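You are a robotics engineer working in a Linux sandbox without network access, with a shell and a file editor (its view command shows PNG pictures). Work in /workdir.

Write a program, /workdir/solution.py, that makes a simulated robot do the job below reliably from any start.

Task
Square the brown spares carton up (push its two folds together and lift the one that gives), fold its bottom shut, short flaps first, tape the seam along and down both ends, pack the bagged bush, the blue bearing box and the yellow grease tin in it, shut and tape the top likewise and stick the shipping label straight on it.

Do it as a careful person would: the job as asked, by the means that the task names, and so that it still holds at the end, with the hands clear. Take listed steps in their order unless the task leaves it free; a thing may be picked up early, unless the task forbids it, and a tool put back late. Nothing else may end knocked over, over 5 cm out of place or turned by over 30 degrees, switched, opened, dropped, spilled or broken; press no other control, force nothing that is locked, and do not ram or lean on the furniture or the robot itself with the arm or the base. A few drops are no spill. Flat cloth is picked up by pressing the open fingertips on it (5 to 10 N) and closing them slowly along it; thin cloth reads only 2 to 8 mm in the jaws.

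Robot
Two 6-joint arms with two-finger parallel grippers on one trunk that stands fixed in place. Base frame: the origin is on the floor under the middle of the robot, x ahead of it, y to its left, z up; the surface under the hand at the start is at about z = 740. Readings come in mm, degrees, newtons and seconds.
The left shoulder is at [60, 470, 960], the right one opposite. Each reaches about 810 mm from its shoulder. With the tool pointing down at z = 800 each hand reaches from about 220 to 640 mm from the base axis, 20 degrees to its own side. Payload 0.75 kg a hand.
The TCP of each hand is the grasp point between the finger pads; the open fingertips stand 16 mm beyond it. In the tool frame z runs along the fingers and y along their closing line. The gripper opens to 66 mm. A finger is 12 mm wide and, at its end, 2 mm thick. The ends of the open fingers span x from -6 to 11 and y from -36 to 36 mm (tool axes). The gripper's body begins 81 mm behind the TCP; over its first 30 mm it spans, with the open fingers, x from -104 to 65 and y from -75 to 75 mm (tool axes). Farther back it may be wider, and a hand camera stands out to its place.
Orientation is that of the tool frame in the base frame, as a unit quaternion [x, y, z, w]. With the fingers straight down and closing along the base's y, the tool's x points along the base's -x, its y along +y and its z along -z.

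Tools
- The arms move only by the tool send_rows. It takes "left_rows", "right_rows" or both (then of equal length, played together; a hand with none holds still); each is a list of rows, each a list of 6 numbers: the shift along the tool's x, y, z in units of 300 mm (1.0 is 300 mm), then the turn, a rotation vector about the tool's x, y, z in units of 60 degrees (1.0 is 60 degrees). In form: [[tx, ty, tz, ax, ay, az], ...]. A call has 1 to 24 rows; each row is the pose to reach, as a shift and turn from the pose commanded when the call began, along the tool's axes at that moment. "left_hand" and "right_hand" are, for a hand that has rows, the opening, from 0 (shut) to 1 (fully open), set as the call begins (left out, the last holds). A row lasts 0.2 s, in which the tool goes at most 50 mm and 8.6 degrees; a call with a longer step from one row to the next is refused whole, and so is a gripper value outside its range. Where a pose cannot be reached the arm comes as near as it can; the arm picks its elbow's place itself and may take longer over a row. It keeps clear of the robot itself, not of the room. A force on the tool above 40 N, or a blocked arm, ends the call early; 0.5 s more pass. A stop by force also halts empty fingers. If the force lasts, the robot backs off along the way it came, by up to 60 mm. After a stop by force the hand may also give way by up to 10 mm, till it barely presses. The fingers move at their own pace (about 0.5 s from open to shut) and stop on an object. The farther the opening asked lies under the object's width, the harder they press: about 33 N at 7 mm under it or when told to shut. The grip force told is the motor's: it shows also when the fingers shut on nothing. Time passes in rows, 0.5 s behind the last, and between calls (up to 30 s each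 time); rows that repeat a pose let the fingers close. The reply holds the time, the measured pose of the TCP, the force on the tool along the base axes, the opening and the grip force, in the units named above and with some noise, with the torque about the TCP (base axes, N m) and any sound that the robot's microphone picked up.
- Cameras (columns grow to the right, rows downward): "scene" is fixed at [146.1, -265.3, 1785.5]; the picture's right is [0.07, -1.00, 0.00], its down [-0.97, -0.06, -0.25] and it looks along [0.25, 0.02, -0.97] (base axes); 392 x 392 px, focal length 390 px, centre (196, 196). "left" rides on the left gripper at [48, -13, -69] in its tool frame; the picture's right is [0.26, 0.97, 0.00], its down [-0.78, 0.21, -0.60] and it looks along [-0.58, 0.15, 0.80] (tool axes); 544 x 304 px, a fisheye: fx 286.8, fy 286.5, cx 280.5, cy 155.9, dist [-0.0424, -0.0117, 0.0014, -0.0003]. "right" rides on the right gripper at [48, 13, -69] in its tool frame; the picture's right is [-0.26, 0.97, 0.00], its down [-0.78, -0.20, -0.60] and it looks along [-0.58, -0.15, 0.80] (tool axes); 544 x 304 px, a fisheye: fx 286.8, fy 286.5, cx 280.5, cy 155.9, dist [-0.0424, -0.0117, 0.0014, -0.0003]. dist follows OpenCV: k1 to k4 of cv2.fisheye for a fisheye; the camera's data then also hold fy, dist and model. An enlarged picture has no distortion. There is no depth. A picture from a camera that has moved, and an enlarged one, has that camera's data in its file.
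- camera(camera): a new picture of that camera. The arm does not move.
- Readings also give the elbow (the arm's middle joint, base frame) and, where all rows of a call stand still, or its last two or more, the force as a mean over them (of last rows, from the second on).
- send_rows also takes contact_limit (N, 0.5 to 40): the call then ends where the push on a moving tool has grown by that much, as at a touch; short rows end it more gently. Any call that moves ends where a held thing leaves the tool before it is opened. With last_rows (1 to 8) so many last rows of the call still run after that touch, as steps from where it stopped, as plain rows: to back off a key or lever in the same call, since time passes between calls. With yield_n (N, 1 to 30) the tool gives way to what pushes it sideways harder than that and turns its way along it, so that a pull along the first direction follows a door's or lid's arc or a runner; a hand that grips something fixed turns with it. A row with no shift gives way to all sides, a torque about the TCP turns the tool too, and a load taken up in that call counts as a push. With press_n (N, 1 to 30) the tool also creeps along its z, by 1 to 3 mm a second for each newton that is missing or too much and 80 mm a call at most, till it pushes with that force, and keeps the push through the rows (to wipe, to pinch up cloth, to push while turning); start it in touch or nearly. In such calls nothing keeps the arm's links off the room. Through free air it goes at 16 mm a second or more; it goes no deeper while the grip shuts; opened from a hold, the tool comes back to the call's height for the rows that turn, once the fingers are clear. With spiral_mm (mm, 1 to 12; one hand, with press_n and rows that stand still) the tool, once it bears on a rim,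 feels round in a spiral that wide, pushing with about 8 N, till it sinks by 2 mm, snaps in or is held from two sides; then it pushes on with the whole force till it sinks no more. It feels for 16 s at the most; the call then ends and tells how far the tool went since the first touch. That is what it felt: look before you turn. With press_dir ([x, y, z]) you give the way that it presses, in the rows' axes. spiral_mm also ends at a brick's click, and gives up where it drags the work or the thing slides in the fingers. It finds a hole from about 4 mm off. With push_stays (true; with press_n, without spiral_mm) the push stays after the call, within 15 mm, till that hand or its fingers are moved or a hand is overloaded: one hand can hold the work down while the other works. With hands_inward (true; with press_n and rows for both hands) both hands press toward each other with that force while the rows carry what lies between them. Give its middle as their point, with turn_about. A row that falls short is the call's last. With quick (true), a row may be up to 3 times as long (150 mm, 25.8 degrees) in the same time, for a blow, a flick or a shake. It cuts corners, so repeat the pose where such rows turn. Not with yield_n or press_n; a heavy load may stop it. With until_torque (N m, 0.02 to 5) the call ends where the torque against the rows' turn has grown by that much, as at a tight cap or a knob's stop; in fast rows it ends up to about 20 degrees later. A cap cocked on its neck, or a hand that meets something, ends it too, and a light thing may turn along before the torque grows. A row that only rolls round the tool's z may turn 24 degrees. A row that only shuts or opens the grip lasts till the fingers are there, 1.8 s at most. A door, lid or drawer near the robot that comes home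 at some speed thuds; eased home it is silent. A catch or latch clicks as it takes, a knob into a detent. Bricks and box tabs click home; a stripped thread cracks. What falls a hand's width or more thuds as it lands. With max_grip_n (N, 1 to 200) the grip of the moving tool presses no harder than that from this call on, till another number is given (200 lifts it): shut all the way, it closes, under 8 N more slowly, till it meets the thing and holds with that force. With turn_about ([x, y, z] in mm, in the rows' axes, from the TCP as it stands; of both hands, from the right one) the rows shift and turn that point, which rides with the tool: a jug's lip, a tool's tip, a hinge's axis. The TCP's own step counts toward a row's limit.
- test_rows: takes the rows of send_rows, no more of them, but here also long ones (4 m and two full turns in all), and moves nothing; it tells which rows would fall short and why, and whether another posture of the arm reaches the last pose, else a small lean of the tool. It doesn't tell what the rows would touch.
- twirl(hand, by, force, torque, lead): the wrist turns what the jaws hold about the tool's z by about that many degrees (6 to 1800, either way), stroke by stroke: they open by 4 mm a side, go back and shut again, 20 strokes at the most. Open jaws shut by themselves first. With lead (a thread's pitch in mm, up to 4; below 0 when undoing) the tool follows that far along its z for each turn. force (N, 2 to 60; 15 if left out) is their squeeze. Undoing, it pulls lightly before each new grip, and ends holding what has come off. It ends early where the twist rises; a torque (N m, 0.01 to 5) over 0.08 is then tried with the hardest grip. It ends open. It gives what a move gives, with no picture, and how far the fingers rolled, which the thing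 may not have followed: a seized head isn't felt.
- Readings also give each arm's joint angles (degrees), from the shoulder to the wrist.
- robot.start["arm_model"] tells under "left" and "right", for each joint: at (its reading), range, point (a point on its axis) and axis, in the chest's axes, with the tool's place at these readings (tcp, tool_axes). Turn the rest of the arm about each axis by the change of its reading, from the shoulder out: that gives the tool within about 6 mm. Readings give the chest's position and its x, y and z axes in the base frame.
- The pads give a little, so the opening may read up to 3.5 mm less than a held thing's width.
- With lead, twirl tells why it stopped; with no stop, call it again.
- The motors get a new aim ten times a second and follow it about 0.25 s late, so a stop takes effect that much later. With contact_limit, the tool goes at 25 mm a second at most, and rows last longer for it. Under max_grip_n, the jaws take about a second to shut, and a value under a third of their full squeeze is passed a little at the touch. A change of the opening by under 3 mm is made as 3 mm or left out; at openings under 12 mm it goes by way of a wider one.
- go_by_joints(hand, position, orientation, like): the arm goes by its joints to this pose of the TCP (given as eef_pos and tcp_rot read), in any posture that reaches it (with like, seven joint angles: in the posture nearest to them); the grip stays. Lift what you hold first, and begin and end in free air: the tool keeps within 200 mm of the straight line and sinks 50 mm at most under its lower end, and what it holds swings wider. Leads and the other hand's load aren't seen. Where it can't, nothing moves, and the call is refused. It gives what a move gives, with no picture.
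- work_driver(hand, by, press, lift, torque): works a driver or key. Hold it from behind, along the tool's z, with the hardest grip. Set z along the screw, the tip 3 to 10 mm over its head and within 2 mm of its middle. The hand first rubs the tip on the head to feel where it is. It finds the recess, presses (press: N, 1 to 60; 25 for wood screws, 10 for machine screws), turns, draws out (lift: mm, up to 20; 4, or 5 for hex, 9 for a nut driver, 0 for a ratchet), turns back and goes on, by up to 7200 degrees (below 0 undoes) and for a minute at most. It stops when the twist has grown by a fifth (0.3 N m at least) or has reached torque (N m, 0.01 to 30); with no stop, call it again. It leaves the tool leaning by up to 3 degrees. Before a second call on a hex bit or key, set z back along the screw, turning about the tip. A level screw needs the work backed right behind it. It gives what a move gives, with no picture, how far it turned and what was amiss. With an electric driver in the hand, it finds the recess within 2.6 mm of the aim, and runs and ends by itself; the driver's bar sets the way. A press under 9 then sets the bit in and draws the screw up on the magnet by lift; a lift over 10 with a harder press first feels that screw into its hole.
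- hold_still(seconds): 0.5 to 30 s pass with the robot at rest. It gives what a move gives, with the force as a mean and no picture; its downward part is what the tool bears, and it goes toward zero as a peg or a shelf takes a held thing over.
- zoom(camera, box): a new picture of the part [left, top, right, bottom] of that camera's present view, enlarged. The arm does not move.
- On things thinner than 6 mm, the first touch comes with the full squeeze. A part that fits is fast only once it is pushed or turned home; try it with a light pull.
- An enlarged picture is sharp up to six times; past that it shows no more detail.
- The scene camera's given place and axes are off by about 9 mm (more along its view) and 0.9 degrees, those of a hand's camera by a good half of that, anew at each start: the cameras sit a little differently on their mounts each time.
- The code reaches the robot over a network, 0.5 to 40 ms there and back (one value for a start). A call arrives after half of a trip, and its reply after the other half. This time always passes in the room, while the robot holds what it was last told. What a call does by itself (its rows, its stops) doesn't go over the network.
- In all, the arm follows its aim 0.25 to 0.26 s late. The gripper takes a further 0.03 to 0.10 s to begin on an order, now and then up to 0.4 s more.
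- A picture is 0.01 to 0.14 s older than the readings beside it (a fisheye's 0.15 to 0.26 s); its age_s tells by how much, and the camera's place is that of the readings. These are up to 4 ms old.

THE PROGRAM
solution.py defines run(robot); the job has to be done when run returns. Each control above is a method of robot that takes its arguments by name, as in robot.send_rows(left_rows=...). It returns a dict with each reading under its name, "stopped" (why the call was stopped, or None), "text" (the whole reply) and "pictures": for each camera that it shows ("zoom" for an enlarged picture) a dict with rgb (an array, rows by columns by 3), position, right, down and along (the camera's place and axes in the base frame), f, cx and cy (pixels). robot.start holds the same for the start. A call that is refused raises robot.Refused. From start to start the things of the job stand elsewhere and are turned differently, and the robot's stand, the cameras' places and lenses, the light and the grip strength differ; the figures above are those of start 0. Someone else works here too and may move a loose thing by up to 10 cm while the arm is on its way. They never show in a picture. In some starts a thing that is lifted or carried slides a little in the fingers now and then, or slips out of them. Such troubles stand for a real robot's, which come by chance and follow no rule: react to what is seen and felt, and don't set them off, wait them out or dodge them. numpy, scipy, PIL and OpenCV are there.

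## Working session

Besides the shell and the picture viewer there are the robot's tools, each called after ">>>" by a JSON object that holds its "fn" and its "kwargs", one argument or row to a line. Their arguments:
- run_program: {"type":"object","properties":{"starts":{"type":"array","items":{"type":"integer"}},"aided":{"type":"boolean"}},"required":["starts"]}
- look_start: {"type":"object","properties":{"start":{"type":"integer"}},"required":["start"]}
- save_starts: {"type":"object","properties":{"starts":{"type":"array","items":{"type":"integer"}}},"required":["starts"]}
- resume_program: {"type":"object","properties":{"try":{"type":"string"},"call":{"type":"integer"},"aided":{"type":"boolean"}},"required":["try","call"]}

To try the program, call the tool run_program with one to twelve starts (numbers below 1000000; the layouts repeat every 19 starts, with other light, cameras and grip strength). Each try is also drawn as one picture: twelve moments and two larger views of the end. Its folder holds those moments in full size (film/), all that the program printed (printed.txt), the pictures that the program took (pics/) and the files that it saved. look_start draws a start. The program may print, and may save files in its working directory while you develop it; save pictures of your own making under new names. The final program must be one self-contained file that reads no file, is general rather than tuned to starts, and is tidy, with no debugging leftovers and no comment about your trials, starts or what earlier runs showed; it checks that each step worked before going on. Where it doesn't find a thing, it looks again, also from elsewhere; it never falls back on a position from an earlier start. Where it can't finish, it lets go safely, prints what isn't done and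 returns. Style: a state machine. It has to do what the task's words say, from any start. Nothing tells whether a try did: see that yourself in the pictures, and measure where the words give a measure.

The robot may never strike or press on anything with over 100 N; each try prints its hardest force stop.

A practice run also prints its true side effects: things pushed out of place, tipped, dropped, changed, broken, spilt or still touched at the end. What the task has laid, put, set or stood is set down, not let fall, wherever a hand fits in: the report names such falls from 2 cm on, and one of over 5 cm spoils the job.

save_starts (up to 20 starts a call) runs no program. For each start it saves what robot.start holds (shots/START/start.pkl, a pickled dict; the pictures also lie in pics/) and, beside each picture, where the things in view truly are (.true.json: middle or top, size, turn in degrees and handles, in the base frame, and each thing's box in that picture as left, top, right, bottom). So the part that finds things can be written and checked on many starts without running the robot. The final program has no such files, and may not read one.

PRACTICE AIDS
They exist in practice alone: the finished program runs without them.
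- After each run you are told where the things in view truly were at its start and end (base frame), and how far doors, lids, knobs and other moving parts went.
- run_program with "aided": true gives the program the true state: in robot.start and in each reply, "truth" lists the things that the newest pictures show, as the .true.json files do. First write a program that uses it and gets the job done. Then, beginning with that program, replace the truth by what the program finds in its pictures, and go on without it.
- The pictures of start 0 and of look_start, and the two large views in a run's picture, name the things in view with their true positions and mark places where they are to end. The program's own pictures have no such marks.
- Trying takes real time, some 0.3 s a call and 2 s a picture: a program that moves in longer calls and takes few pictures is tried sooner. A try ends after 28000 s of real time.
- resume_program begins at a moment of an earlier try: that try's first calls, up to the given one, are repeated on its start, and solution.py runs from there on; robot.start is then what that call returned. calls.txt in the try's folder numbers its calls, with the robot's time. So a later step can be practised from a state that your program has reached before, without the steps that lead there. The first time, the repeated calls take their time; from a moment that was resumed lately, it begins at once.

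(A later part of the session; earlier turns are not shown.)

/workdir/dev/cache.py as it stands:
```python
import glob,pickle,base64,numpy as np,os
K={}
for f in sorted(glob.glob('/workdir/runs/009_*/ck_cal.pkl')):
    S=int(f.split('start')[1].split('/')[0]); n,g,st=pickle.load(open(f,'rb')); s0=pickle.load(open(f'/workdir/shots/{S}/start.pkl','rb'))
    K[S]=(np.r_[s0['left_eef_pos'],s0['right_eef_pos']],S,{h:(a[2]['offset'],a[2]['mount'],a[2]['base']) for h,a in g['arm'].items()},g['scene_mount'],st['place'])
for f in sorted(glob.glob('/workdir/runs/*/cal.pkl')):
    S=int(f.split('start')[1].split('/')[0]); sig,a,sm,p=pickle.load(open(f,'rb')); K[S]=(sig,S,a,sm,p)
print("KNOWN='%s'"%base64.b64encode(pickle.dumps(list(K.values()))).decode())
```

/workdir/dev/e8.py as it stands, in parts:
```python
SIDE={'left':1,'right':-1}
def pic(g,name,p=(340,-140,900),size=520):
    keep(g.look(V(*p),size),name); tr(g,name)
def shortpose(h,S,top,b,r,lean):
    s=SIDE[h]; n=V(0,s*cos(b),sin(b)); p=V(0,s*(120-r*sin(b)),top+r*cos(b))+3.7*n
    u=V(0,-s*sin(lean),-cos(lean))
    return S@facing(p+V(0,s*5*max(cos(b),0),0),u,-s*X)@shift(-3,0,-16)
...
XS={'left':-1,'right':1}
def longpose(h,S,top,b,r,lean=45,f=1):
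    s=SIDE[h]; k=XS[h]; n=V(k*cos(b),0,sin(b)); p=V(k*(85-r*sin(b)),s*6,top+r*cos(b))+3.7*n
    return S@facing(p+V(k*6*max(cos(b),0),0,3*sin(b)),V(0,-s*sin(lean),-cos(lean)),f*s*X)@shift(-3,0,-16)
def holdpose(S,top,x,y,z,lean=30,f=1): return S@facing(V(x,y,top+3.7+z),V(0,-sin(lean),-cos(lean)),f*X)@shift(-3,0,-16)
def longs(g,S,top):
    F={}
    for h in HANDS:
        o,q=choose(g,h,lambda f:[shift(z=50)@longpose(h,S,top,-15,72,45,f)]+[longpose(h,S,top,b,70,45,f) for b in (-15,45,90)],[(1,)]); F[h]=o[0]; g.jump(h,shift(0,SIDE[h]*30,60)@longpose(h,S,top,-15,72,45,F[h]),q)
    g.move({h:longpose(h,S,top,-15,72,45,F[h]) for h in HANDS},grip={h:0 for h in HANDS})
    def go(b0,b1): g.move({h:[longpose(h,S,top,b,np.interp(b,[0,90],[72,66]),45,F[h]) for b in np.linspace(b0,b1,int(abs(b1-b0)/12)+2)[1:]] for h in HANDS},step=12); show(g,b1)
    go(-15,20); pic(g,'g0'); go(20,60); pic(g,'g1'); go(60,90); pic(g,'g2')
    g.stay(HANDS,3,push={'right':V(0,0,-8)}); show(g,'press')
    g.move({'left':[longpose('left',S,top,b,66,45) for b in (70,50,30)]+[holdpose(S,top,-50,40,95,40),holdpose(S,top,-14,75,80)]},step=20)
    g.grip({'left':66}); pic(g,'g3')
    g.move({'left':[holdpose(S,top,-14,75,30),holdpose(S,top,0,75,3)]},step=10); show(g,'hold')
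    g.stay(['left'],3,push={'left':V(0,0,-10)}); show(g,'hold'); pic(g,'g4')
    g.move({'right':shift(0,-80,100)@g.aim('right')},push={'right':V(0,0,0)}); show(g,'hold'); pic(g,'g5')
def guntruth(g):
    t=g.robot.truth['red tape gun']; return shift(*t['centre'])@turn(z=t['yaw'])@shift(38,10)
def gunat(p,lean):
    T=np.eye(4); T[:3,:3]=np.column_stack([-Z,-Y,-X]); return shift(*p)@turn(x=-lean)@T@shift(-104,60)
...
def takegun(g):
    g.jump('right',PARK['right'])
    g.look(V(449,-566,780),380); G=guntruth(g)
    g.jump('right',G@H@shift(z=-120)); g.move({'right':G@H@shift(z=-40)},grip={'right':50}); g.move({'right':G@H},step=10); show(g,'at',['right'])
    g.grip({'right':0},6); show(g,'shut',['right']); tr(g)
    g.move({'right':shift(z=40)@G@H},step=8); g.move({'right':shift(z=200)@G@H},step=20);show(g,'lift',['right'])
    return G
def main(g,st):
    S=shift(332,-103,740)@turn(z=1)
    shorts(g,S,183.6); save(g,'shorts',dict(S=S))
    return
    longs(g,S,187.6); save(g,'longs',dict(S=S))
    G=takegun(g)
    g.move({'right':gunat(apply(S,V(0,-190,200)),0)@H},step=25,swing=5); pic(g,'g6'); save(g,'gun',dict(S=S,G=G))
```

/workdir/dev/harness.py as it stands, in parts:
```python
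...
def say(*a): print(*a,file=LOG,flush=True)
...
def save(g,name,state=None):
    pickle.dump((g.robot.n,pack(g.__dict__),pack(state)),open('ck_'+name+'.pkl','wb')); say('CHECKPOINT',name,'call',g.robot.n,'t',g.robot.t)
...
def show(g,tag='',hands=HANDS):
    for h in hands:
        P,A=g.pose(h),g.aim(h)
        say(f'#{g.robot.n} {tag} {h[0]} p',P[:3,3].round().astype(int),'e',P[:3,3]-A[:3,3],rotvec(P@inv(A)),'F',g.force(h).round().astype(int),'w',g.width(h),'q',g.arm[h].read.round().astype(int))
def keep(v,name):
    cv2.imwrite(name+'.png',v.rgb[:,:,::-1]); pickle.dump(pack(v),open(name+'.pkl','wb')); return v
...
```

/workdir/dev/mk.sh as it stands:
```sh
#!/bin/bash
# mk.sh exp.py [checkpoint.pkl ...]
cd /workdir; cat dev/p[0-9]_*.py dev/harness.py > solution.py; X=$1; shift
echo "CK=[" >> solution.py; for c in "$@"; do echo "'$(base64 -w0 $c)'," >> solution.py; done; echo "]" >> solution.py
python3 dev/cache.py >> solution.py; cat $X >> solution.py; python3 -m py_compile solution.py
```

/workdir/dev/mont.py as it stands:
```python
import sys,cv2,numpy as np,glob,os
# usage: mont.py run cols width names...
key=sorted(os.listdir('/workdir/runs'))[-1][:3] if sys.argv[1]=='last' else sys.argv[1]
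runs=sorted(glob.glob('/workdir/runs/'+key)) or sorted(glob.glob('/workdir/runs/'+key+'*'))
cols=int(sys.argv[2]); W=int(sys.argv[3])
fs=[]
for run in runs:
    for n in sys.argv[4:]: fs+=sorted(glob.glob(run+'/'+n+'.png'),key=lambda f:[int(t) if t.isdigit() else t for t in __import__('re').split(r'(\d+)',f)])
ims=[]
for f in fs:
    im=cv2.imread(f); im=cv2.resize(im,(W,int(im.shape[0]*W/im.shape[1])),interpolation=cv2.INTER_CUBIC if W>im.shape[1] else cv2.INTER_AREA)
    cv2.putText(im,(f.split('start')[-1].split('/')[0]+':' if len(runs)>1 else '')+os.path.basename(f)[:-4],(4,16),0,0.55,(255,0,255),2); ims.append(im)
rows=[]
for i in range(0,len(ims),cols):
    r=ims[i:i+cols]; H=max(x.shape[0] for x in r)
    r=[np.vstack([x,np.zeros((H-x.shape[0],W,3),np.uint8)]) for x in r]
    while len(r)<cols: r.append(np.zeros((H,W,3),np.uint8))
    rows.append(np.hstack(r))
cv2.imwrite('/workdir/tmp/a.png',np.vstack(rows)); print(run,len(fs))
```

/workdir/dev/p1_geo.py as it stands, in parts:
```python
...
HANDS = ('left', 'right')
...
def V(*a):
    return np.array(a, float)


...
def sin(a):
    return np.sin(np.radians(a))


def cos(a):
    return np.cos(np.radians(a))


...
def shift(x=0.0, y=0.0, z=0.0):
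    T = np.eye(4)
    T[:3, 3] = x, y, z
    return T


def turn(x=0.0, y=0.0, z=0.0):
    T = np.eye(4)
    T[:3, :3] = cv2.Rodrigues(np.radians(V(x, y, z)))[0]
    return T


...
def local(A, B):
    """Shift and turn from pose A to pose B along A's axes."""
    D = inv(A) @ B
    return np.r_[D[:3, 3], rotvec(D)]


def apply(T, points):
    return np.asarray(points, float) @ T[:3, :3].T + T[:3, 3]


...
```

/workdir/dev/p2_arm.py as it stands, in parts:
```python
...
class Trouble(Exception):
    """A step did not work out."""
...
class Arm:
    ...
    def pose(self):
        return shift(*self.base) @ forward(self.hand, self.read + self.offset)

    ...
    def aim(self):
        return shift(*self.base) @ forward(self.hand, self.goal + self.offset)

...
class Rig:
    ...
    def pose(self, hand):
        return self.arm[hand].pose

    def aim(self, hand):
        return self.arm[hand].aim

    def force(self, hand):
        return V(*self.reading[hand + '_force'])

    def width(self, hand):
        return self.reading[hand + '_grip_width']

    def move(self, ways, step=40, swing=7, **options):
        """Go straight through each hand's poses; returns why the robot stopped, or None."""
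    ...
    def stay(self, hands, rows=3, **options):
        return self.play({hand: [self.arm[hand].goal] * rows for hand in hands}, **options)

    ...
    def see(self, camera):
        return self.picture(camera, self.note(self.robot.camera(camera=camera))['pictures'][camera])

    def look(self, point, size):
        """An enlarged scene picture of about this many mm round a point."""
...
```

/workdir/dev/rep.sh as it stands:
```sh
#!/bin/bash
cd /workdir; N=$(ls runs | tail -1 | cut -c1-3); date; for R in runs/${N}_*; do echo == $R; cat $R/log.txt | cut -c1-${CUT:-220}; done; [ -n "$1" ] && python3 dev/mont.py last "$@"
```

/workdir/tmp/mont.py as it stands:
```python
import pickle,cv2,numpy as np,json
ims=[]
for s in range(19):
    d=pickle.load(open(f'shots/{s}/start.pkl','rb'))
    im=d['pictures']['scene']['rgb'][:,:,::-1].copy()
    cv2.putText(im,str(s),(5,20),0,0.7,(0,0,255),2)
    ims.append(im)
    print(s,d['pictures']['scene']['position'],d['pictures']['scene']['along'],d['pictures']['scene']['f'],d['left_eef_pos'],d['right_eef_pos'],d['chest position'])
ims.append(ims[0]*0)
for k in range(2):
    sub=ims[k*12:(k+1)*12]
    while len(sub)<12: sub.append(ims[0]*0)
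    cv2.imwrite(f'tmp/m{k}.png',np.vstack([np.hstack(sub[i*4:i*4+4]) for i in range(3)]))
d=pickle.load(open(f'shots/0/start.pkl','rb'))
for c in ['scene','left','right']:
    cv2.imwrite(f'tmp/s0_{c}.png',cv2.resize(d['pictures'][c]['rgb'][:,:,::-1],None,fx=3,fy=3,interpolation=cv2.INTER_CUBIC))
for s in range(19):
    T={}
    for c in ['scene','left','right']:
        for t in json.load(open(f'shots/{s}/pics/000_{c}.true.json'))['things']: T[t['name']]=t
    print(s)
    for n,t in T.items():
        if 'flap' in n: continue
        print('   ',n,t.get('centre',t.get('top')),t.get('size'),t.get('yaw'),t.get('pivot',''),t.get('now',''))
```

>>> {"fn": "resume_program", "kwargs": {
  "try": "022_start13",
  "call": 50,
  "aided": true
}}

```text
start 13: the program ran to its end; ended at 89 s after 20 calls; force stops 0; side effects: none; picture: runs/024_start13/film.png
truly, at the start (base frame, mm): brown spares carton middle [370.0, -145.0, 742.0], turned -90.0 degrees; bagged bush middle [369.0, 117.0, 760.0], turned 138.0 degrees; brown spares carton inside top [325.0, -145.0, 828.0], turned -90.0 degrees; blue bearing box middle [284.0, 238.0, 751.0], turned -159.0 degrees; yellow grease tin middle [261.0, 49.0, 755.0], turned -103.0 degrees; shipping label middle [500.0, 80.0, 815.0], turned -90.0 degrees; label feeder middle [526.0, 80.0, 777.0], turned -90.0 degrees; brown spares carton left bottom flap middle [280.0, -110.0, 749.0], turned to 0.0 degrees (shut 90.0, open 0.0); brown spares carton left wall middle [370.0, -110.0, 749.0], turned to 2.0 degrees (shut 90.0, open 0.0); brown spares carton front bottom flap middle [276.0, -145.0, 742.0], turned to 0.0 degrees (shut 90.0, open 0.0); brown spares carton left top flap middle [460.0,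 -110.0, 749.0], turned to 0.0 degrees (shut 90.0, open 0.0); brown spares carton back bottom flap middle [276.0, -315.0, 752.0], turned to 0.0 degrees (shut 90.0, open 0.0); brown spares carton back wall middle [370.0, -315.0, 752.0], turned to 178.0 degrees (shut 90.0, open 0.0); brown spares carton front top flap middle [464.0, -145.0, 742.0], turned to 0.0 degrees (shut 90.0, open 0.0); brown spares carton back top flap middle [464.0, -315.0, 752.0], turned to 0.0 degrees (shut 90.0, open 0.0)
truly, at the end (base frame, mm): brown spares carton middle [245.0, -103.0, 876.0], turned -89.0 degrees; bagged bush middle [369.0, 117.0, 760.0], turned 138.0 degrees; brown spares carton inside top [332.0, -101.0, 921.0], turned -89.0 degrees; blue bearing box middle [284.0, 238.0, 751.0], turned -159.0 degrees; yellow grease tin middle [261.0, 49.0, 755.0], turned -103.0 degrees; shipping label middle [500.0, 80.0, 815.0], turned -90.0 degrees; brown spares carton right bottom flap middle [335.0, -182.0, 932.0], turned to 78.9 degrees (shut 90.0, open 0.0); brown spares carton left bottom flap middle [330.0, -23.0, 932.0], turned to 78.2 degrees (shut 90.0, open 0.0); brown spares carton back bottom flap middle [419.0, -102.0, 970.0], turned to 0.0 degrees (shut 90.0, open 0.0); brown spares carton front bottom flap middle [246.0, -103.0, 970.0], turned to 0.5 degrees (shut 90.0, open 0.0); brown spares carton right wall middle [335.0, -224.0, 876.0], turned to 89.1 degrees (shut 90.0, open 0.0); brown spares carton left wall middle [329.0, 19.0, 876.0], turned to 89.1 degrees (shut 90.0, open 0.0); brown spares carton back wall middle [419.0, -102.0, 876.0], turned to 90.9 degrees (shut 90.0, open 0.0); brown spares carton left top flap middle [329.0, 19.0, 787.0], turned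 to 0.0 degrees (shut 90.0, open 0.0); brown spares carton back top flap middle [419.0, -102.0, 783.0], turned to -0.3 degrees (shut 90.0, open 0.0); brown spares carton front top flap middle [246.0, -103.0, 783.0], turned to 1.4 degrees (shut 90.0, open 0.0)
truly, parts that move: brown spares carton left bottom flap turns from 90 (shut) to 0 (open) degrees: 0 at the start, 0 to 147.8 on the way, 78.2 at the end; brown spares carton left wall turns from 90 (shut) to 0 (open) degrees: 2 at the start, 2 to 89.9 on the way, 89.1 at the end; brown spares carton front bottom flap turns from 90 (shut) to 0 (open) degrees: 0 at the start, 0 to 0.5 on the way, 0.5 at the end; brown spares carton left top flap turns from 90 (shut) to 0 (open) degrees: 0 at the start, 0 to 0 on the way, 0 at the end; brown spares carton back bottom flap turns from 90 (shut) to 0 (open) degrees: 0 at the start, 0 to 0 on the way, 0 at the end; brown spares carton back wall turns from 90 (shut) to 0 (open) degrees: 178 at the start, 90.1 to 178 on the way, 90.9 at the end; brown spares carton front top flap turns from 90 (shut) to 0 (open) degrees: 0 at the start, 0 to 1.8 on the way, 1.4 at the end; brown spares carton back top flap turns from 90 (shut) to 0 (open) degrees: 0 at the start, -1.1 to 0 on the way, -0.3 at the end
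```

```bash
cd /workdir; dev/rep.sh 3 400 'f?'
```

```text
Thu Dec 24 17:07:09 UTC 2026
== runs/024_start13
CHOSE left () 26 [ 54.  19.  65.   8.  81. 145.]
CHOSE right () 21 [ 30.  -7. 100.  12.  79. 118.]
#54 10 l p [ 330   23 1007] e [ 0.2  2.5 -0.2] [-0. -0. -0.] F [-2  6 -2] w 30.0 q [ 56  24  67   8  74 146]
#54 10 r p [ 335 -227 1005] e [ 0.7 -0.9 -1.9] [-0.2  0.4 -0.4] F [-2 -4  0] w 30.0 q [ 35  -3 105  12  69 121]
#55 50 l p [333 -20 984] e [ 2.1  2.2 -0.8] [ 0.1 -0.1  0.3] F [-3  6  1] w 30.0 q [ 59  34  56   7  75 149]
#55 50 r p [ 337 -187  982] e [ 3.5 -3.5 -2.7] [-0.3 -0.  -0.7] F [-1 -5  2] w 30.0 q [ 40   3 103  12  64 126]
#56 90 l p [334 -39 941] e [ 3.   3.1 -0.5] [-0.1 -0.3  0.5] F [ 2 -2  5] w 30.0 q [ 60  38  56   7  70 149]
#56 90 r p [ 336 -170  938] e [ 2.5 -5.6 -3.5] [-0.4  0.  -0.5] F [ 1 -2  5] w 30.0 q [ 42   7 106  12  57 126]
#58 set l p [333 -41 939] e [ 1.7  1.1 -3. ] [0.1 0.2 0.4] F [ 4 -3  3] w 30.2 q [ 60  39  56   7  70 149]
#58 set r p [ 332 -165  942] e [-0.8 -0.5 -0.3] [-0.4  0.3 -0. ] F [-1 -3  3] w 30.2 q [ 43   7 105  12  58 127]
   TRUTH f0 carton@[ 244 -104  876] y-89.0 t90 bbf=0 btf=-1 bw=90 fbf=0 lbf=91 ltf=0 lw=90 rbf=90 rtf=-0 rw=90
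#60 112 l p [332 -40 918] e [ 1.5 -0.1  0.5] [-0.2 -0.1  0.1] F [-2  5  3] w 30.0 q [ 61  44  50   4  76 151]
#60 112 r p [ 333 -166  918] e [ 0.2 -0.2  0.7] [-0.4  0.3  0. ] F [-1 -1  3] w 30.0 q [ 45  11 104   7  58 131]
   TRUTH f1 carton@[ 245 -104  876] y-89.0 t90 bbf=0 btf=-0 bw=90 fbf=0 lbf=111 ltf=0 lw=90 rbf=112 rtf=-0 rw=90
#62 130 l p [332 -32 899] e [ 1.2  0.1 -0.5] [-0.2 -0.  -0. ] F [-3  4  3] w 30.0 q [ 61  46  49   2  79 152]
#62 130 r p [ 333 -174  901] e [-0.   0.3  1.1] [-0.3  0.3  0.1] F [-1 -2  3] w 30.2 q [ 46  13 104   3  59 134]
   TRUTH f2 carton@[ 245 -104  876] y-89.0 t90 bbf=0 btf=-0 bw=90 fbf=0 lbf=130 ltf=0 lw=90 rbf=131 rtf=-0 rw=90
CHECKPOINT deep call 63 t 82.8
#64 140 l p [328 -25 884] e [-2.6 -0.6 -6.9] [ 0.4  0.1 -0.3] F [ 2 -6  1] w 30.0 q [ 62  46  51   1  78 152]
#64 140 r p [ 331 -180  891] e [-2.4  1.8  0.2] [-0.1  0.4  0.3] F [0 2 4] w 30.0 q [ 46  14 106   2  58 134]
   TRUTH f3 carton@[ 245 -104  876] y-89.0 t90 bbf=0 btf=-0 bw=90 fbf=0 lbf=143 ltf=0 lw=90 rbf=141 rtf=-0 rw=90
#66 148 l p [326 -19 883] e [-4.5 -1.9 -2.9] [ 0.1 -0.  -0.3] F [ 3 -6  2] w 30.0 q [ 62  44  55   1  76 152]
#66 148 r p [ 330 -186  884] e [-3.6  2.7 -1.3] [-0.3  0.6  0.3] F [0 4 2] w 30.0 q [ 45  14 107   2  57 133]
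   TRUTH f4 carton@[ 245 -104  876] y-89.0 t90 bbf=0 bw=90 fbf=0 ftf=2 lbf=148 ltf=0 lw=90 rbf=149 rtf=-0 rw=90
#68 80 l p [330 -40 952] e [-0.9 -0.3 -1.3] [ 0.1  0.  -0.2] F [ 1 -2 -2] w 30.0 q [ 60  38  54   7  72 149]
#68 80 r p [ 333 -166  954] e [-0.4 -0.1  0.3] [-0.  -0.1  0.4] F [ 0  0 -2] w 30.0 q [ 43   6 104  12  59 126]
   TRUTH f5 carton@[ 245 -103  876] y-89.0 t90 bbf=0 btf=-0 bw=91 fbf=0 lbf=78 ltf=0 lw=89 rbf=79 rtf=-0 rw=89
CHECKPOINT shorts call 70 t 88.9
/workdir/runs/024_start13 6
```

```bash
cd /workdir; python3 - <<'EOF'
s=open('dev/e8.py').read()
a=s.index("def main")
s=s[:a]+'''def main(g,st):
    S=st['S']; top=183.6
    def go(b0,b1,F=4.5):
        stop=g.move({h:[shortpose(h,S,top,b,66,np.interp(b,[90,135,175],[15,3,-14])) for b in np.linspace(b0,b1,int(abs(b1-b0)/12)+2)[1:]] for h in HANDS},step=14,push={h:-F*(S[:3,:3]@V(0,SIDE[h]*cos(b1),sin(b1))) for h in HANDS}); show(g,b1)
    for h in HANDS: g.arm[h].trim*=0
    go(130,50,0); pic(g,'f0'); g.robot.hold_still(seconds=10); pic(g,'f1')
    go(50,130); go(130,160); pic(g,'f2'); go(160,50,0); pic(g,'f3')
    go(50,130); go(130,160); go(160,174); pic(g,'f4'); go(174,50,0); pic(g,'f5'); g.robot.hold_still(seconds=10); pic(g,'f6')
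    g.move({h:[shift(z=60)@g.aim(h),shift(0,SIDE[h]*60,100)@g.aim(h)] for h in HANDS}); pic(g,'f7')
    save(g,'shorts',dict(S=S))
'''
open('dev/e9.py','w').write(s)
EOF
dev/mk.sh dev/e9.py runs/024_start13/ck_deep.pkl && python3 dev/dry.py 13
```

```text
CHECKPOINT shorts call 82 t 15.3
t 15 calls 19
```

>>> {"fn": "resume_program", "kwargs": {
  "try": "024_start13",
  "call": 63,
  "aided": true
}}

```text
start 13: the program ran to its end; ended at 120 s after 19 calls; force stops 0; side effects: none; picture: runs/025_start13/film.png
truly, at the start (base frame, mm): brown spares carton middle [370.0, -145.0, 742.0], turned -90.0 degrees; bagged bush middle [369.0, 117.0, 760.0], turned 138.0 degrees; brown spares carton inside top [325.0, -145.0, 828.0], turned -90.0 degrees; blue bearing box middle [284.0, 238.0, 751.0], turned -159.0 degrees; yellow grease tin middle [261.0, 49.0, 755.0], turned -103.0 degrees; shipping label middle [500.0, 80.0, 815.0], turned -90.0 degrees; label feeder middle [526.0, 80.0, 777.0], turned -90.0 degrees; brown spares carton left bottom flap middle [280.0, -110.0, 749.0], turned to 0.0 degrees (shut 90.0, open 0.0); brown spares carton left wall middle [370.0, -110.0, 749.0], turned to 2.0 degrees (shut 90.0, open 0.0); brown spares carton front bottom flap middle [276.0, -145.0, 742.0], turned to 0.0 degrees (shut 90.0, open 0.0); brown spares carton left top flap middle [460.0, -110.0, 749.0], turned to 0.0 degrees (shut 90.0, open 0.0); brown spares carton back bottom flap middle [276.0, -315.0, 752.0], turned to 0.0 degrees (shut 90.0, open 0.0); brown spares carton back wall middle [370.0, -315.0, 752.0], turned to 178.0 degrees (shut 90.0, open 0.0); brown spares carton front top flap middle [464.0, -145.0, 742.0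], turned to 0.0 degrees (shut 90.0, open 0.0); brown spares carton back top flap middle [464.0, -315.0, 752.0], turned to 0.0 degrees (shut 90.0, open 0.0)
truly, at the end (base frame, mm): brown spares carton middle [244.0, -105.0, 876.0], turned -89.0 degrees; bagged bush middle [369.0, 117.0, 760.0], turned 138.0 degrees; brown spares carton inside top [331.0, -103.0, 921.0], turned -89.0 degrees; blue bearing box middle [284.0, 238.0, 751.0], turned -159.0 degrees; yellow grease tin middle [261.0, 49.0, 755.0], turned -103.0 degrees; shipping label middle [500.0, 80.0, 815.0], turned -90.0 degrees; brown spares carton left bottom flap middle [329.0, -25.0, 920.0], turned to 94.3 degrees (shut 90.0, open 0.0); brown spares carton right bottom flap middle [333.0, -183.0, 919.0], turned to 95.3 degrees (shut 90.0, open 0.0); brown spares carton back bottom flap middle [418.0, -103.0, 970.0], turned to 0.0 degrees (shut 90.0, open 0.0); brown spares carton front bottom flap middle [245.0, -105.0, 970.0], turned to 0.5 degrees (shut 90.0, open 0.0); brown spares carton right wall middle [334.0, -226.0, 876.0], turned to 89.5 degrees (shut 90.0, open 0.0); brown spares carton left wall middle [329.0, 18.0, 876.0], turned to 89.5 degrees (shut 90.0, open 0.0); brown spares carton back wall middle [418.0, -103.0, 876.0], turned to 90.5 degrees (shut 90.0, open 0.0); brown spares carton left top flap middle [329.0, 18.0, 787.0], turned to -0.0 degrees (shut 90.0, open 0.0); brown spares carton back top flap middle [418.0, -103.0, 783.0], turned to 0.2 degrees (shut 90.0, open 0.0); brown spares carton front top flap middle [245.0, -105.0, 783.0], turned to 1.2 degrees (shut 90.0, open 0.0)
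truly, parts that move: brown spares carton left bottom flap turns from 90 (shut) to 0 (open) degrees: 0 at the start, 0 to 172 on the way, 94.3 at the end; brown spares carton left wall turns from 90 (shut) to 0 (open) degrees: 2 at the start, 2 to 89.9 on the way, 89.5 at the end; brown spares carton front bottom flap turns from 90 (shut) to 0 (open) degrees: 0 at the start, 0 to 0.5 on the way, 0.5 at the end; brown spares carton left top flap turns from 90 (shut) to 0 (open) degrees: 0 at the start, 0 to 0 on the way, -0 at the end; brown spares carton back bottom flap turns from 90 (shut) to 0 (open) degrees: 0 at the start, 0 to 0 on the way, 0 at the end; brown spares carton back wall turns from 90 (shut) to 0 (open) degrees: 178 at the start, 90.1 to 178 on the way, 90.5 at the end; brown spares carton front top flap turns from 90 (shut) to 0 (open) degrees: 0 at the start, 0 to 1.2 on the way, 1.2 at the end; brown spares carton back top flap turns from 90 (shut) to 0 (open) degrees: 0 at the start, -1.1 to 0.2 on the way, 0.2 at the end
```

```bash
cd /workdir; dev/rep.sh 4 400 'f?'
```

```text
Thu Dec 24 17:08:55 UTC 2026
== runs/025_start13
#64 50 l p [329 -22 983] e [-1.3 -1.  -0.7] [ 0.1 -0.1 -0.2] F [ 3 -4  1] w 30.0 q [ 59  34  56   7  75 149]
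#64 50 r p [ 332 -184  983] e [-1.2  1.  -0.5] [-0.1 -0.1  0.2] F [ 0  0 -1] w 30.0 q [ 41   2 104  12  64 126]
   TRUTH f0 carton@[ 245 -104  876] y-89.0 t90 bbf=0 btf=-0 bw=90 fbf=0 lbf=67 ltf=0 lw=90 rbf=67 rtf=-0 rw=90
   TRUTH f1 carton@[ 245 -104  876] y-89.0 t90 bbf=0 btf=-0 bw=90 fbf=0 lbf=67 ltf=0 lw=90 rbf=67 rtf=-0 rw=90
#68 130 l p [334 -30 900] e [3.2 1.3 0.2] [0.2 0.1 0.1] F [-3  3  3] w 30.0 q [ 61  47  48   2  80 152]
#68 130 r p [ 331 -177  897] e [-2.3 -2.6 -2.7] [-0.6  0.7  0.2] F [-2  1  2] w 30.0 q [ 46  13 105   3  59 133]
#69 160 l p [332  -6 879] e [1.9 2.2 0.3] [0.2 0.2 0.1] F [-3  2  0] w 30.0 q [ 62  52  42  -4  91 153]
#69 160 r p [ 332 -200  877] e [-1.7 -2.6 -2.4] [-0.2  0.5 -0.1] F [-2  1  0] w 30.0 q [ 47  17 104  -6  64 140]
   TRUTH f2 carton@[ 245 -104  876] y-89.0 t90 bbf=0 btf=0 bw=90 fbf=0 lbf=162 ltf=0 lw=90 rbf=165 rtf=-0 rw=90
#71 50 l p [329 -21 983] e [-1.7  0.4 -0.7] [ 0.3 -0.1 -0. ] F [ 3 -5  0] w 30.0 q [ 59  33  57   7  75 149]
#71 50 r p [ 333 -183  984] e [-0.1  2.1  0.6] [-0.2  0.1  0. ] F [ 0  1 -2] w 30.0 q [ 41   3 103  12  65 126]
   TRUTH f3 carton@[ 245 -104  876] y-89.0 t90 bbf=0 btf=0 bw=90 fbf=0 lbf=84 ltf=0 lw=90 rbf=86 rtf=-0 rw=90
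#73 130 l p [335 -28 898] e [ 3.9  4.2 -2.2] [ 0.6 -0.   0.2] F [-1  1  0] w 30.0 q [ 61  46  49   1  79 152]
#73 130 r p [ 333 -178  896] e [-0.4 -4.2 -4.1] [-0.7  0.7  0. ] F [-1  0  1] w 30.0 q [ 45  14 105   3  59 133]
#74 160 l p [334  -4 880] e [3.8 4.2 0.8] [0.3 0.  0.1] F [-2  1  1] w 30.0 q [ 62  52  42  -4  91 152]
#74 160 r p [ 335 -202  877] e [ 1.4 -4.3 -2.6] [-0.5  0.6 -0.1] F [-2  0  1] w 30.0 q [ 47  18 103  -7  65 139]
#75 174 l p [328   3 878] e [-2.3 -2.6  3.2] [-0.5 -0.2 -0.2] F [-2 -2  0] w 30.0 q [ 63  54  38  -6  97 153]
#75 174 r p [ 332 -208  876] e [-2.1  3.8  1. ] [0.7 0.1 0.4] F [-2  6  1] w 30.0 q [ 49  19 102 -10  68 142]
   TRUTH f4 carton@[ 244 -105  876] y-89.0 t90 bbf=0 btf=0 bw=90 fbf=0 lbf=172 ltf=0 lw=90 rbf=172 rtf=-0 rw=90
#77 50 l p [330 -22 982] e [-0.2 -0.8 -1.3] [-0.1 -0.2 -0. ] F [ 3 -5  1] w 30.0 q [ 59  34  57   7  74 149]
#77 50 r p [ 333 -184  986] e [-0.3  0.7  2.4] [-0.2  0.   0.1] F [ 1  0 -2] w 30.0 q [ 41   2 103  12  65 126]
   TRUTH f5 carton@[ 244 -105  876] y-89.0 t90 bbf=0 btf=0 bw=90 fbf=0 lbf=94 ltf=-0 lw=90 rbf=95 rtf=-0 rw=90
   TRUTH f6 carton@[ 244 -105  876] y-89.0 t90 bbf=0 btf=0 bw=90 fbf=0 lbf=94 ltf=-0 lw=90 rbf=95 rtf=-0 rw=90
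   TRUTH f7 carton@[ 244 -105  876] y-89.0 t90 bbf=0 btf=0 bw=90 fbf=0 lbf=94 ltf=-0 lw=90 rbf=95 rtf=-0 rw=90
CHECKPOINT shorts call 82 t 120.3
/workdir/runs/025_start13 8
```

```bash
cd /workdir; python3 - <<'EOF'
s=open('dev/e8.py').read()
a=s.index("    def go(b0,b1): g.move({h:[longpose"); b=s.index("    g.stay(HANDS,3,push={'right':V(0,0,-8)})")
s=s[:a]+'''    def go(b0,b1,P=5):
        stop=g.move({h:[longpose(h,S,top,b,np.interp(b,[0,90],[72,66]),45,F[h]) for b in np.linspace(b0,b1,int(abs(b1-b0)/12)+2)[1:]] for h in HANDS},step=12,push={h:-P*(S[:3,:3]@V(XS[h]*cos(b1),0,sin(b1))) for h in HANDS}); show(g,b1)
        if stop or max(norm(local(g.pose(h),g.aim(h))[:3]) for h in HANDS)>20: raise Trouble('jam')
    go(-15,10,3); go(10,25); pic(g,'g0'); go(25,60); pic(g,'g1'); go(60,90); pic(g,'g2')
'''+s[b:]
s=s.replace("holdpose(S,top,-14,75,80)]},step=20)","holdpose(S,top,-14,75,80)]},step=20,push={'left':V(0,0,0)})")
a=s.index("def main")
s=s[:a]+'''def main(g,st):
    S=shift(331.5,-104,740)@turn(z=0.7)
    longs(g,S,187.6); save(g,'longs',dict(S=S))
    G=takegun(g)
    g.move({'right':gunat(apply(S,V(0,-190,200)),0)@H},step=25,swing=5); pic(g,'g6'); save(g,'gun',dict(S=S,G=G))
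'''
open('dev/e8.py','w').write(s)
EOF
dev/mk.sh dev/e8.py runs/025_start13/ck_shorts.pkl && python3 dev/dry.py 13
```

```text
EXC
CHOSE left (1,) 14 [ 70.  18.  77.  20.  41. -29.]
CHOSE right (1,) 21 [ 29.  16.  80.  42.  65. -73.]
Traceback (most recent call last):
  File "solution.py", line 684, in run
  File "solution.py", line 772, in main
  File "solution.py", line 751, in longs
  File "solution.py", line 750, in go
x.Trouble: jam

t 8 calls 5
```

>>> {"fn": "resume_program", "kwargs": {
  "try": "025_start13",
  "call": 82,
  "aided": true
}}

```text
start 13: the program ran to its end; ended at 147 s after 21 calls; force stops 0; side effects: spares carton back bottom is still touched; spares carton front bottom is still touched; picture: runs/026_start13/film.png
truly, at the start (base frame, mm): brown spares carton middle [370.0, -145.0, 742.0], turned -90.0 degrees; bagged bush middle [369.0, 117.0, 760.0], turned 138.0 degrees; brown spares carton inside top [325.0, -145.0, 828.0], turned -90.0 degrees; blue bearing box middle [284.0, 238.0, 751.0], turned -159.0 degrees; yellow grease tin middle [261.0, 49.0, 755.0], turned -103.0 degrees; shipping label middle [500.0, 80.0, 815.0], turned -90.0 degrees; label feeder middle [526.0, 80.0, 777.0], turned -90.0 degrees; brown spares carton left bottom flap middle [280.0, -110.0, 749.0], turned to 0.0 degrees (shut 90.0, open 0.0); brown spares carton left wall middle [370.0, -110.0, 749.0], turned to 2.0 degrees (shut 90.0, open 0.0); brown spares carton front bottom flap middle [276.0, -145.0, 742.0], turned to 0.0 degrees (shut 90.0, open 0.0); brown spares carton left top flap middle [460.0, -110.0, 749.0], turned to 0.0 degrees (shut 90.0, open 0.0); brown spares carton back bottom flap middle [276.0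, -315.0, 752.0], turned to 0.0 degrees (shut 90.0, open 0.0); brown spares carton back wall middle [370.0, -315.0, 752.0], turned to 178.0 degrees (shut 90.0, open 0.0); brown spares carton front top flap middle [464.0, -145.0, 742.0], turned to 0.0 degrees (shut 90.0, open 0.0); brown spares carton back top flap middle [464.0, -315.0, 752.0], turned to 0.0 degrees (shut 90.0, open 0.0)
truly, at the end (base frame, mm): brown spares carton middle [244.0, -101.0, 876.0], turned -95.0 degrees; bagged bush middle [369.0, 117.0, 760.0], turned 138.0 degrees; brown spares carton inside top [330.0, -109.0, 921.0], turned -95.0 degrees; blue bearing box middle [284.0, 238.0, 751.0], turned -159.0 degrees; yellow grease tin middle [261.0, 49.0, 755.0], turned -103.0 degrees; shipping label middle [500.0, 80.0, 815.0], turned -90.0 degrees; brown spares carton left bottom flap middle [339.0, -28.0, 920.0], turned to 94.2 degrees (shut 90.0, open 0.0); brown spares carton left wall middle [341.0, 15.0, 876.0], turned to 91.8 degrees (shut 90.0, open 0.0); brown spares carton front bottom flap middle [287.0, -105.0, 927.0], turned to 89.4 degrees (shut 90.0, open 0.0); brown spares carton back bottom flap middle [374.0, -107.0, 927.0], turned to 90.4 degrees (shut 90.0, open 0.0); brown spares carton back wall middle [417.0, -111.0, 876.0], turned to 88.2 degrees (shut 90.0, open 0.0); brown spares carton right bottom flap middle [322.0, -184.0, 919.0], turned to 95.2 degrees (shut 90.0, open 0.0); brown spares carton front top flap middle [246.0, -101.0, 783.0], turned to 2.4 degrees (shut 90.0, open 0.0); brown spares carton back top flap middle [418.0, -111.0, 783.0], turned to -0.8 degrees (shut 90.0, open 0.0); brown spares carton right wall middle [320.0, -227.0, 876.0], turned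 to 91.8 degrees (shut 90.0, open 0.0); brown spares carton right top flap middle [319.0, -227.0, 787.0], turned to -0.0 degrees (shut 90.0, open 0.0)
truly, parts that move: brown spares carton left bottom flap turns from 90 (shut) to 0 (open) degrees: 0 at the start, 0 to 172 on the way, 94.2 at the end; brown spares carton left wall turns from 90 (shut) to 0 (open) degrees: 2 at the start, 2 to 92.1 on the way, 91.8 at the end; brown spares carton front bottom flap turns from 90 (shut) to 0 (open) degrees: 0 at the start, 0 to 89.4 on the way, 89.4 at the end; brown spares carton left top flap turns from 90 (shut) to 0 (open) degrees: 0 at the start, 0 to 0 on the way, -0 at the end; brown spares carton back bottom flap turns from 90 (shut) to 0 (open) degrees: 0 at the start, 0 to 90.4 on the way, 90.4 at the end; brown spares carton back wall turns from 90 (shut) to 0 (open) degrees: 178 at the start, 87.9 to 178 on the way, 88.2 at the end; brown spares carton front top flap turns from 90 (shut) to 0 (open) degrees: 0 at the start, 0 to 2.4 on the way, 2.4 at the end; brown spares carton back top flap turns from 90 (shut) to 0 (open) degrees: 0 at the start, -0.8 to 0.2 on the way, -0.8 at the end
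EXC
```

```bash
cd /workdir; dev/rep.sh 4 400 'g?'
```

```text
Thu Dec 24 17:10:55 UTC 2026
== runs/026_start13
CHOSE left (1,) 14 [ 70.  18.  77.  20.  41. -29.]
CHOSE right (1,) 21 [ 29.  16.  80.  42.  65. -73.]
#86 10 l p [ 249  -91 1015] e [-0.5 -1.1  3. ] [-0.2  0.  -0.4] F [-5  4  0] w 0.0 q [ 66  22  80  27  36 -39]
#86 10 r p [ 418 -122 1010] e [ 4.4 -4.  -2.2] [-0.3 -0.6 -0.3] F [6 1 1] w 0.0 q [ 30  13  94  46  56 -81]
#87 25 l p [ 264  -91 1010] e [-3.2 -1.3  2.4] [ 0.  -0.  -0.4] F [-7  3  2] w 0.0 q [ 65  23  78  28  38 -41]
#87 25 r p [ 400 -123 1007] e [ 4.2 -4.8 -0.8] [-0.5 -0.3 -0.3] F [8 0 2] w 0.0 q [ 31  11  98  46  54 -81]
   TRUTH g0 carton@[ 247 -103  876] y-94.0 t90 bbf=20 btf=0 bw=88 fbf=21 ftf=1 lbf=94 lw=92 rbf=95 rtf=-0 rw=92
#89 60 l p [292 -92 984] e [-8.3 -3.2  2.7] [-0.2  0.1 -0.4] F [-3  2  5] w 0.0 q [ 62  27  77  32  36 -48]
#89 60 r p [ 366 -122  985] e [ 3.7 -3.1  3.9] [-0.1 -0.6 -0.2] F [6 0 5] w 0.0 q [ 34   7 107  50  48 -85]
   TRUTH g1 carton@[ 245 -101  876] y-95.0 t90 bbf=52 btf=-0 bw=88 fbf=53 ftf=2 lbf=94 ltf=-0 lw=92 rbf=95 rtf=-0 rw=92
#91 90 l p [304 -93 948] e [-8.  -4.2  0.5] [-0.1  0.1 -0.9] F [ 0 -1  5] w 0.0 q [ 60  31  78  37  34 -54]
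#91 90 r p [ 356 -122  949] e [ 5.2 -3.2  0.8] [-0.2 -0.5 -0.5] F [3 0 6] w 0.0 q [ 35   9 113  55  43 -92]
   TRUTH g2 carton@[ 245 -101  876] y-95.0 t90 bbf=88 btf=-0 bw=88 fbf=88 ftf=2 lbf=94 ltf=-0 lw=92 rbf=95 rtf=-0 rw=92
#93 press l p [304 -93 948] e [-8.2 -4.2  0.2] [-0.2  0.2 -0.8] F [-1 -2  5] w 0.0 q [ 60  31  78  37  34 -54]
#93 press r p [ 355 -123  946] e [ 4.5 -3.9 -1.8] [-0.3 -0.4 -0.6] F [3 2 9] w 0.0 q [ 35   9 113  55  43 -92]
   TRUTH g3 carton@[ 244 -101  876] y-95.0 t90 bbf=90 btf=-0 bw=88 fbf=47 ftf=2 lbf=94 lw=92 rbf=95 rtf=-0 rw=92
#97 hold l p [328 -25 954] e [-2.7 -1.1  4.7] [-0.1 -0.1 -0.2] F [-1  3  5] w 66.1 q [ 57  26  78  20  49 -43]
#97 hold r p [ 355 -122  946] e [ 3.9 -3.4 -1.8] [-0.3 -0.4 -0.5] F [ 3  0 11] w 0.0 q [ 35   9 113  55  43 -92]
#98 hold l p [328 -25 946] e [-2.6 -1.3 -3.5] [0.2 0.7 0.2] F [ 1 -3 10] w 65.8 q [ 56  27  79  21  49 -43]
#98 hold r p [ 355 -122  946] e [ 3.9 -3.4 -1.8] [-0.3 -0.4 -0.5] F [ 2 -1 11] w 0.0 q [ 35   9 113  55  43 -92]
   TRUTH g4 carton@[ 244 -101  876] y-95.0 t90 bbf=90 btf=-1 bw=88 fbf=89 lbf=94 ltf=-0 lw=92 rbf=95 rtf=-0 rw=92
#100 hold l p [328 -25 946] e [-2.5 -1.1 -3.6] [0.3 0.6 0.2] F [ 0 -3 12] w 65.8 q [ 56  27  79  20  49 -43]
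#100 hold r p [ 349 -200 1049] e [-1.3 -1.2  0.8] [-0.4 -0.1 -0. ] F [ 1  0 -2] w 0.0 q [ 24  -6 110  45  63 -83]
   TRUTH g5 carton@[ 244 -101  876] y-95.0 t90 bbf=90 btf=-1 bw=88 fbf=89 ftf=2 lbf=94 ltf=-0 lw=92 rbf=95 rw=92
CHECKPOINT longs call 101 t 144.2
Traceback (most recent call last):
  File "solution.py", line 684, in run
    try: main(*begin(robot))
         ~~~~^^^^^^^^^^^^^^^
  File "solution.py", line 773, in main
    G=takegun(g)
  File "solution.py", line 765, in takegun
    g.look(V(449,-566,780),380); G=guntruth(g)
                                   ~~~~~~~~^^^
  File "solution.py", line 759, in guntruth
    t=g.robot.truth['red tape gun']; return shift(*t['centre'])@turn(z=t['yaw'])@shift(38,10)
      ~~~~~~~~~~~~~^^^^^^^^^^^^^^^^
KeyError: 'red tape gun'

/workdir/runs/026_start13 6
```

View /workdir/tmp/a.png

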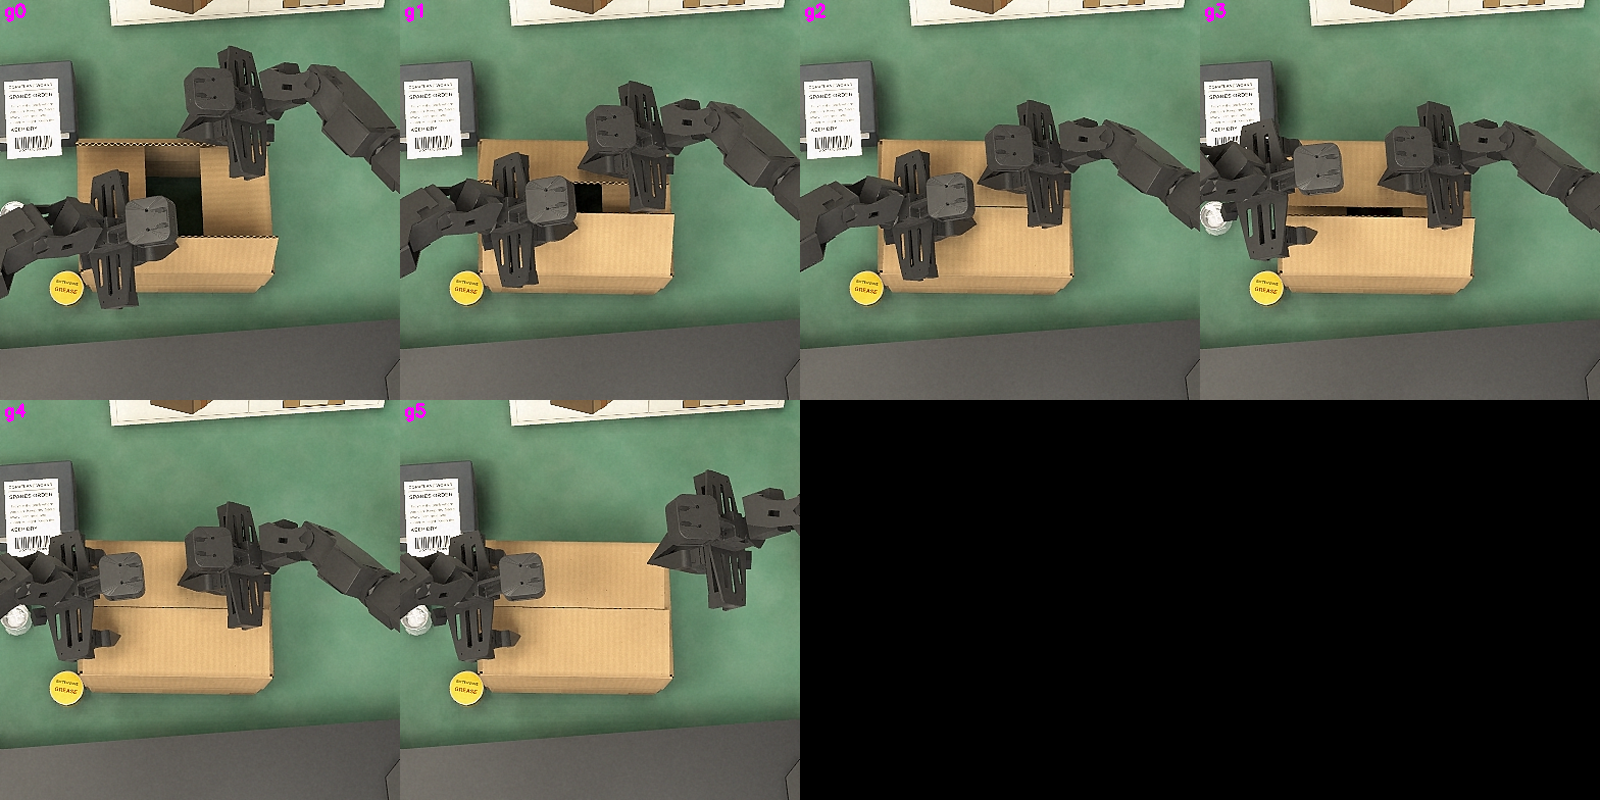

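```bash
cd /workdir; python3 - <<'EOF'
s=open('dev/e8.py').read()
a=s.index("def guntruth"); b=s.index("def main")
t=s[:s.index("def shortpose")]+s[s.index("def holdpose"):s.index("def longs")]+s[a:b].replace("g.look(V(449,-566,780),380); G=guntruth(g)","G=shift(409.5,-545,769)@turn(z=9.5)@shift(38,10)")
t+='''
W=V(0,0,5)
def main(g,st):
    S=shift(330.5,-106,740)@turn(z=-5); top=191.3
    def at(y,z,lean=0,x=0): return S@gunat((x,y,z),lean)@H
    def go(ps,F=(0,0),step=8,tag=''):
        stop=g.move({'right':[at(*p) for p in ps]},step=step,swing=5,push={'right':W+S[:3,:3]@V(0,*F)})
        say('#',g.robot.n,tag,ps[-1],'roller',apply(inv(S)@g.pose('right')@inv(H),V(104,-60,0)),'F',g.force('right').round(),'T',g.reading['right_torque'],'w',g.width('right'),'L',apply(inv(S),g.pose('left')[:3,3]).round(),g.force('left').round())
    def both(n): keep(g.see('left'),n+'l'); pic(g,n+'s',(340,-140,930),420)
    if 'G' not in st:
        G=takegun(g)
        go([(-190,215)],step=25); both('a'); save(g,'gun',dict(S=S,G=G)); say([t for t in g.robot.fresh if 'gun' in t['name']])
    go([(-160,140)],step=15); go([(-137,140)],step=5); go([(-135.7,140)]*3,(5,0)); both('b')
    go([(-135.7,188)],(5,0)); both('c')
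    go([(-123.7-12*cos(a),top+12*sin(a)) for a in (0,30,60,90)],(0,-6)); both('d')
    go([(-70,top+12)],(0,-8)); both('e')
    go([(0,top+12)],(0,-8)); both('f'); save(g,'mid',dict(S=S,G=0))
'''
open('dev/e10.py','w').write(t)
EOF
dev/mk.sh dev/e10.py runs/026_start13/ck_longs.pkl && python3 dev/dry.py 13
```

```text
CHECKPOINT gun call 112 t 20.5
[]
CHECKPOINT mid call 129 t 32.199999999999996
t 32 calls 28
```

>>> {"fn": "resume_program", "kwargs": {
  "try": "026_start13",
  "call": 101,
  "aided": true
}}

```text
start 13: the program ran to its end; ended at 177 s after 28 calls; force stops 0; side effects: spares carton back bottom is still touched; spares carton front bottom is still touched; spares gun is still touched; picture: runs/027_start13/film.png
truly, at the start (base frame, mm): brown spares carton middle [370.0, -145.0, 742.0], turned -90.0 degrees; bagged bush middle [369.0, 117.0, 760.0], turned 138.0 degrees; brown spares carton inside top [325.0, -145.0, 828.0], turned -90.0 degrees; blue bearing box middle [284.0, 238.0, 751.0], turned -159.0 degrees; yellow grease tin middle [261.0, 49.0, 755.0], turned -103.0 degrees; shipping label middle [500.0, 80.0, 815.0], turned -90.0 degrees; label feeder middle [526.0, 80.0, 777.0], turned -90.0 degrees; brown spares carton left bottom flap middle [280.0, -110.0, 749.0], turned to 0.0 degrees (shut 90.0, open 0.0); brown spares carton left wall middle [370.0, -110.0, 749.0], turned to 2.0 degrees (shut 90.0, open 0.0); brown spares carton front bottom flap middle [276.0, -145.0, 742.0], turned to 0.0 degrees (shut 90.0, open 0.0); brown spares carton left top flap middle [460.0, -110.0, 749.0], turned to 0.0 degrees (shut 90.0, open 0.0); brown spares carton back bottom flap middle [276.0, -315.0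, 752.0], turned to 0.0 degrees (shut 90.0, open 0.0); brown spares carton back wall middle [370.0, -315.0, 752.0], turned to 178.0 degrees (shut 90.0, open 0.0); brown spares carton front top flap middle [464.0, -145.0, 742.0], turned to 0.0 degrees (shut 90.0, open 0.0); brown spares carton back top flap middle [464.0, -315.0, 752.0], turned to 0.0 degrees (shut 90.0, open 0.0)
truly, at the end (base frame, mm): brown spares carton middle [244.0, -100.0, 876.0], turned -95.0 degrees; bagged bush middle [369.0, 117.0, 760.0], turned 138.0 degrees; brown spares carton inside top [330.0, -108.0, 921.0], turned -95.0 degrees; blue bearing box middle [284.0, 238.0, 751.0], turned -159.0 degrees; yellow grease tin middle [261.0, 49.0, 755.0], turned -103.0 degrees; shipping label middle [500.0, 80.0, 815.0], turned -90.0 degrees; brown spares carton left bottom flap middle [339.0, -27.0, 920.0], turned to 94.1 degrees (shut 90.0, open 0.0); red tape gun middle [334.0, -177.0, 1091.0], turned -103.0 degrees; brown spares carton left wall middle [342.0, 16.0, 876.0], turned to 91.6 degrees (shut 90.0, open 0.0); brown spares carton front bottom flap middle [287.0, -104.0, 927.0], turned to 90.3 degrees (shut 90.0, open 0.0); brown spares carton back bottom flap middle [374.0, -107.0, 927.0], turned to 90.4 degrees (shut 90.0, open 0.0); brown spares carton back wall middle [417.0, -111.0, 876.0], turned to 88.4 degrees (shut 90.0, open 0.0); brown spares carton right bottom flap middle [322.0, -184.0, 919.0], turned to 95.2 degrees (shut 90.0, open 0.0); brown spares carton left top flap middle [342.0, 16.0, 786.0], turned to -0.0 degrees (shut 90.0, open 0.0); brown spares carton front top flap middle [246.0, -100.0, 783.0], turned to 2.1 degrees (shut 90.0, open 0.0); label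 feeder middle [526.0, 80.0, 777.0], turned -90.0 degrees
truly, parts that move: brown spares carton left bottom flap turns from 90 (shut) to 0 (open) degrees: 0 at the start, 0 to 94.3 on the way, 94.1 at the end; brown spares carton left wall turns from 90 (shut) to 0 (open) degrees: 2 at the start, 2 to 92.1 on the way, 91.6 at the end; brown spares carton front bottom flap turns from 90 (shut) to 0 (open) degrees: 0 at the start, 0 to 90.3 on the way, 90.3 at the end; brown spares carton left top flap turns from 90 (shut) to 0 (open) degrees: 0 at the start, 0 to 0 on the way, -0 at the end; brown spares carton back bottom flap turns from 90 (shut) to 0 (open) degrees: 0 at the start, 0 to 90.4 on the way, 90.4 at the end; brown spares carton back wall turns from 90 (shut) to 0 (open) degrees: 178 at the start, 87.9 to 178 on the way, 88.4 at the end; brown spares carton front top flap turns from 90 (shut) to 0 (open) degrees: 0 at the start, 0 to 2.4 on the way, 2.1 at the end; brown spares carton back top flap turns from 90 (shut) to 0 (open) degrees: 0 at the start, -0.8 to 0.2 on the way, -0.6 at the end
```

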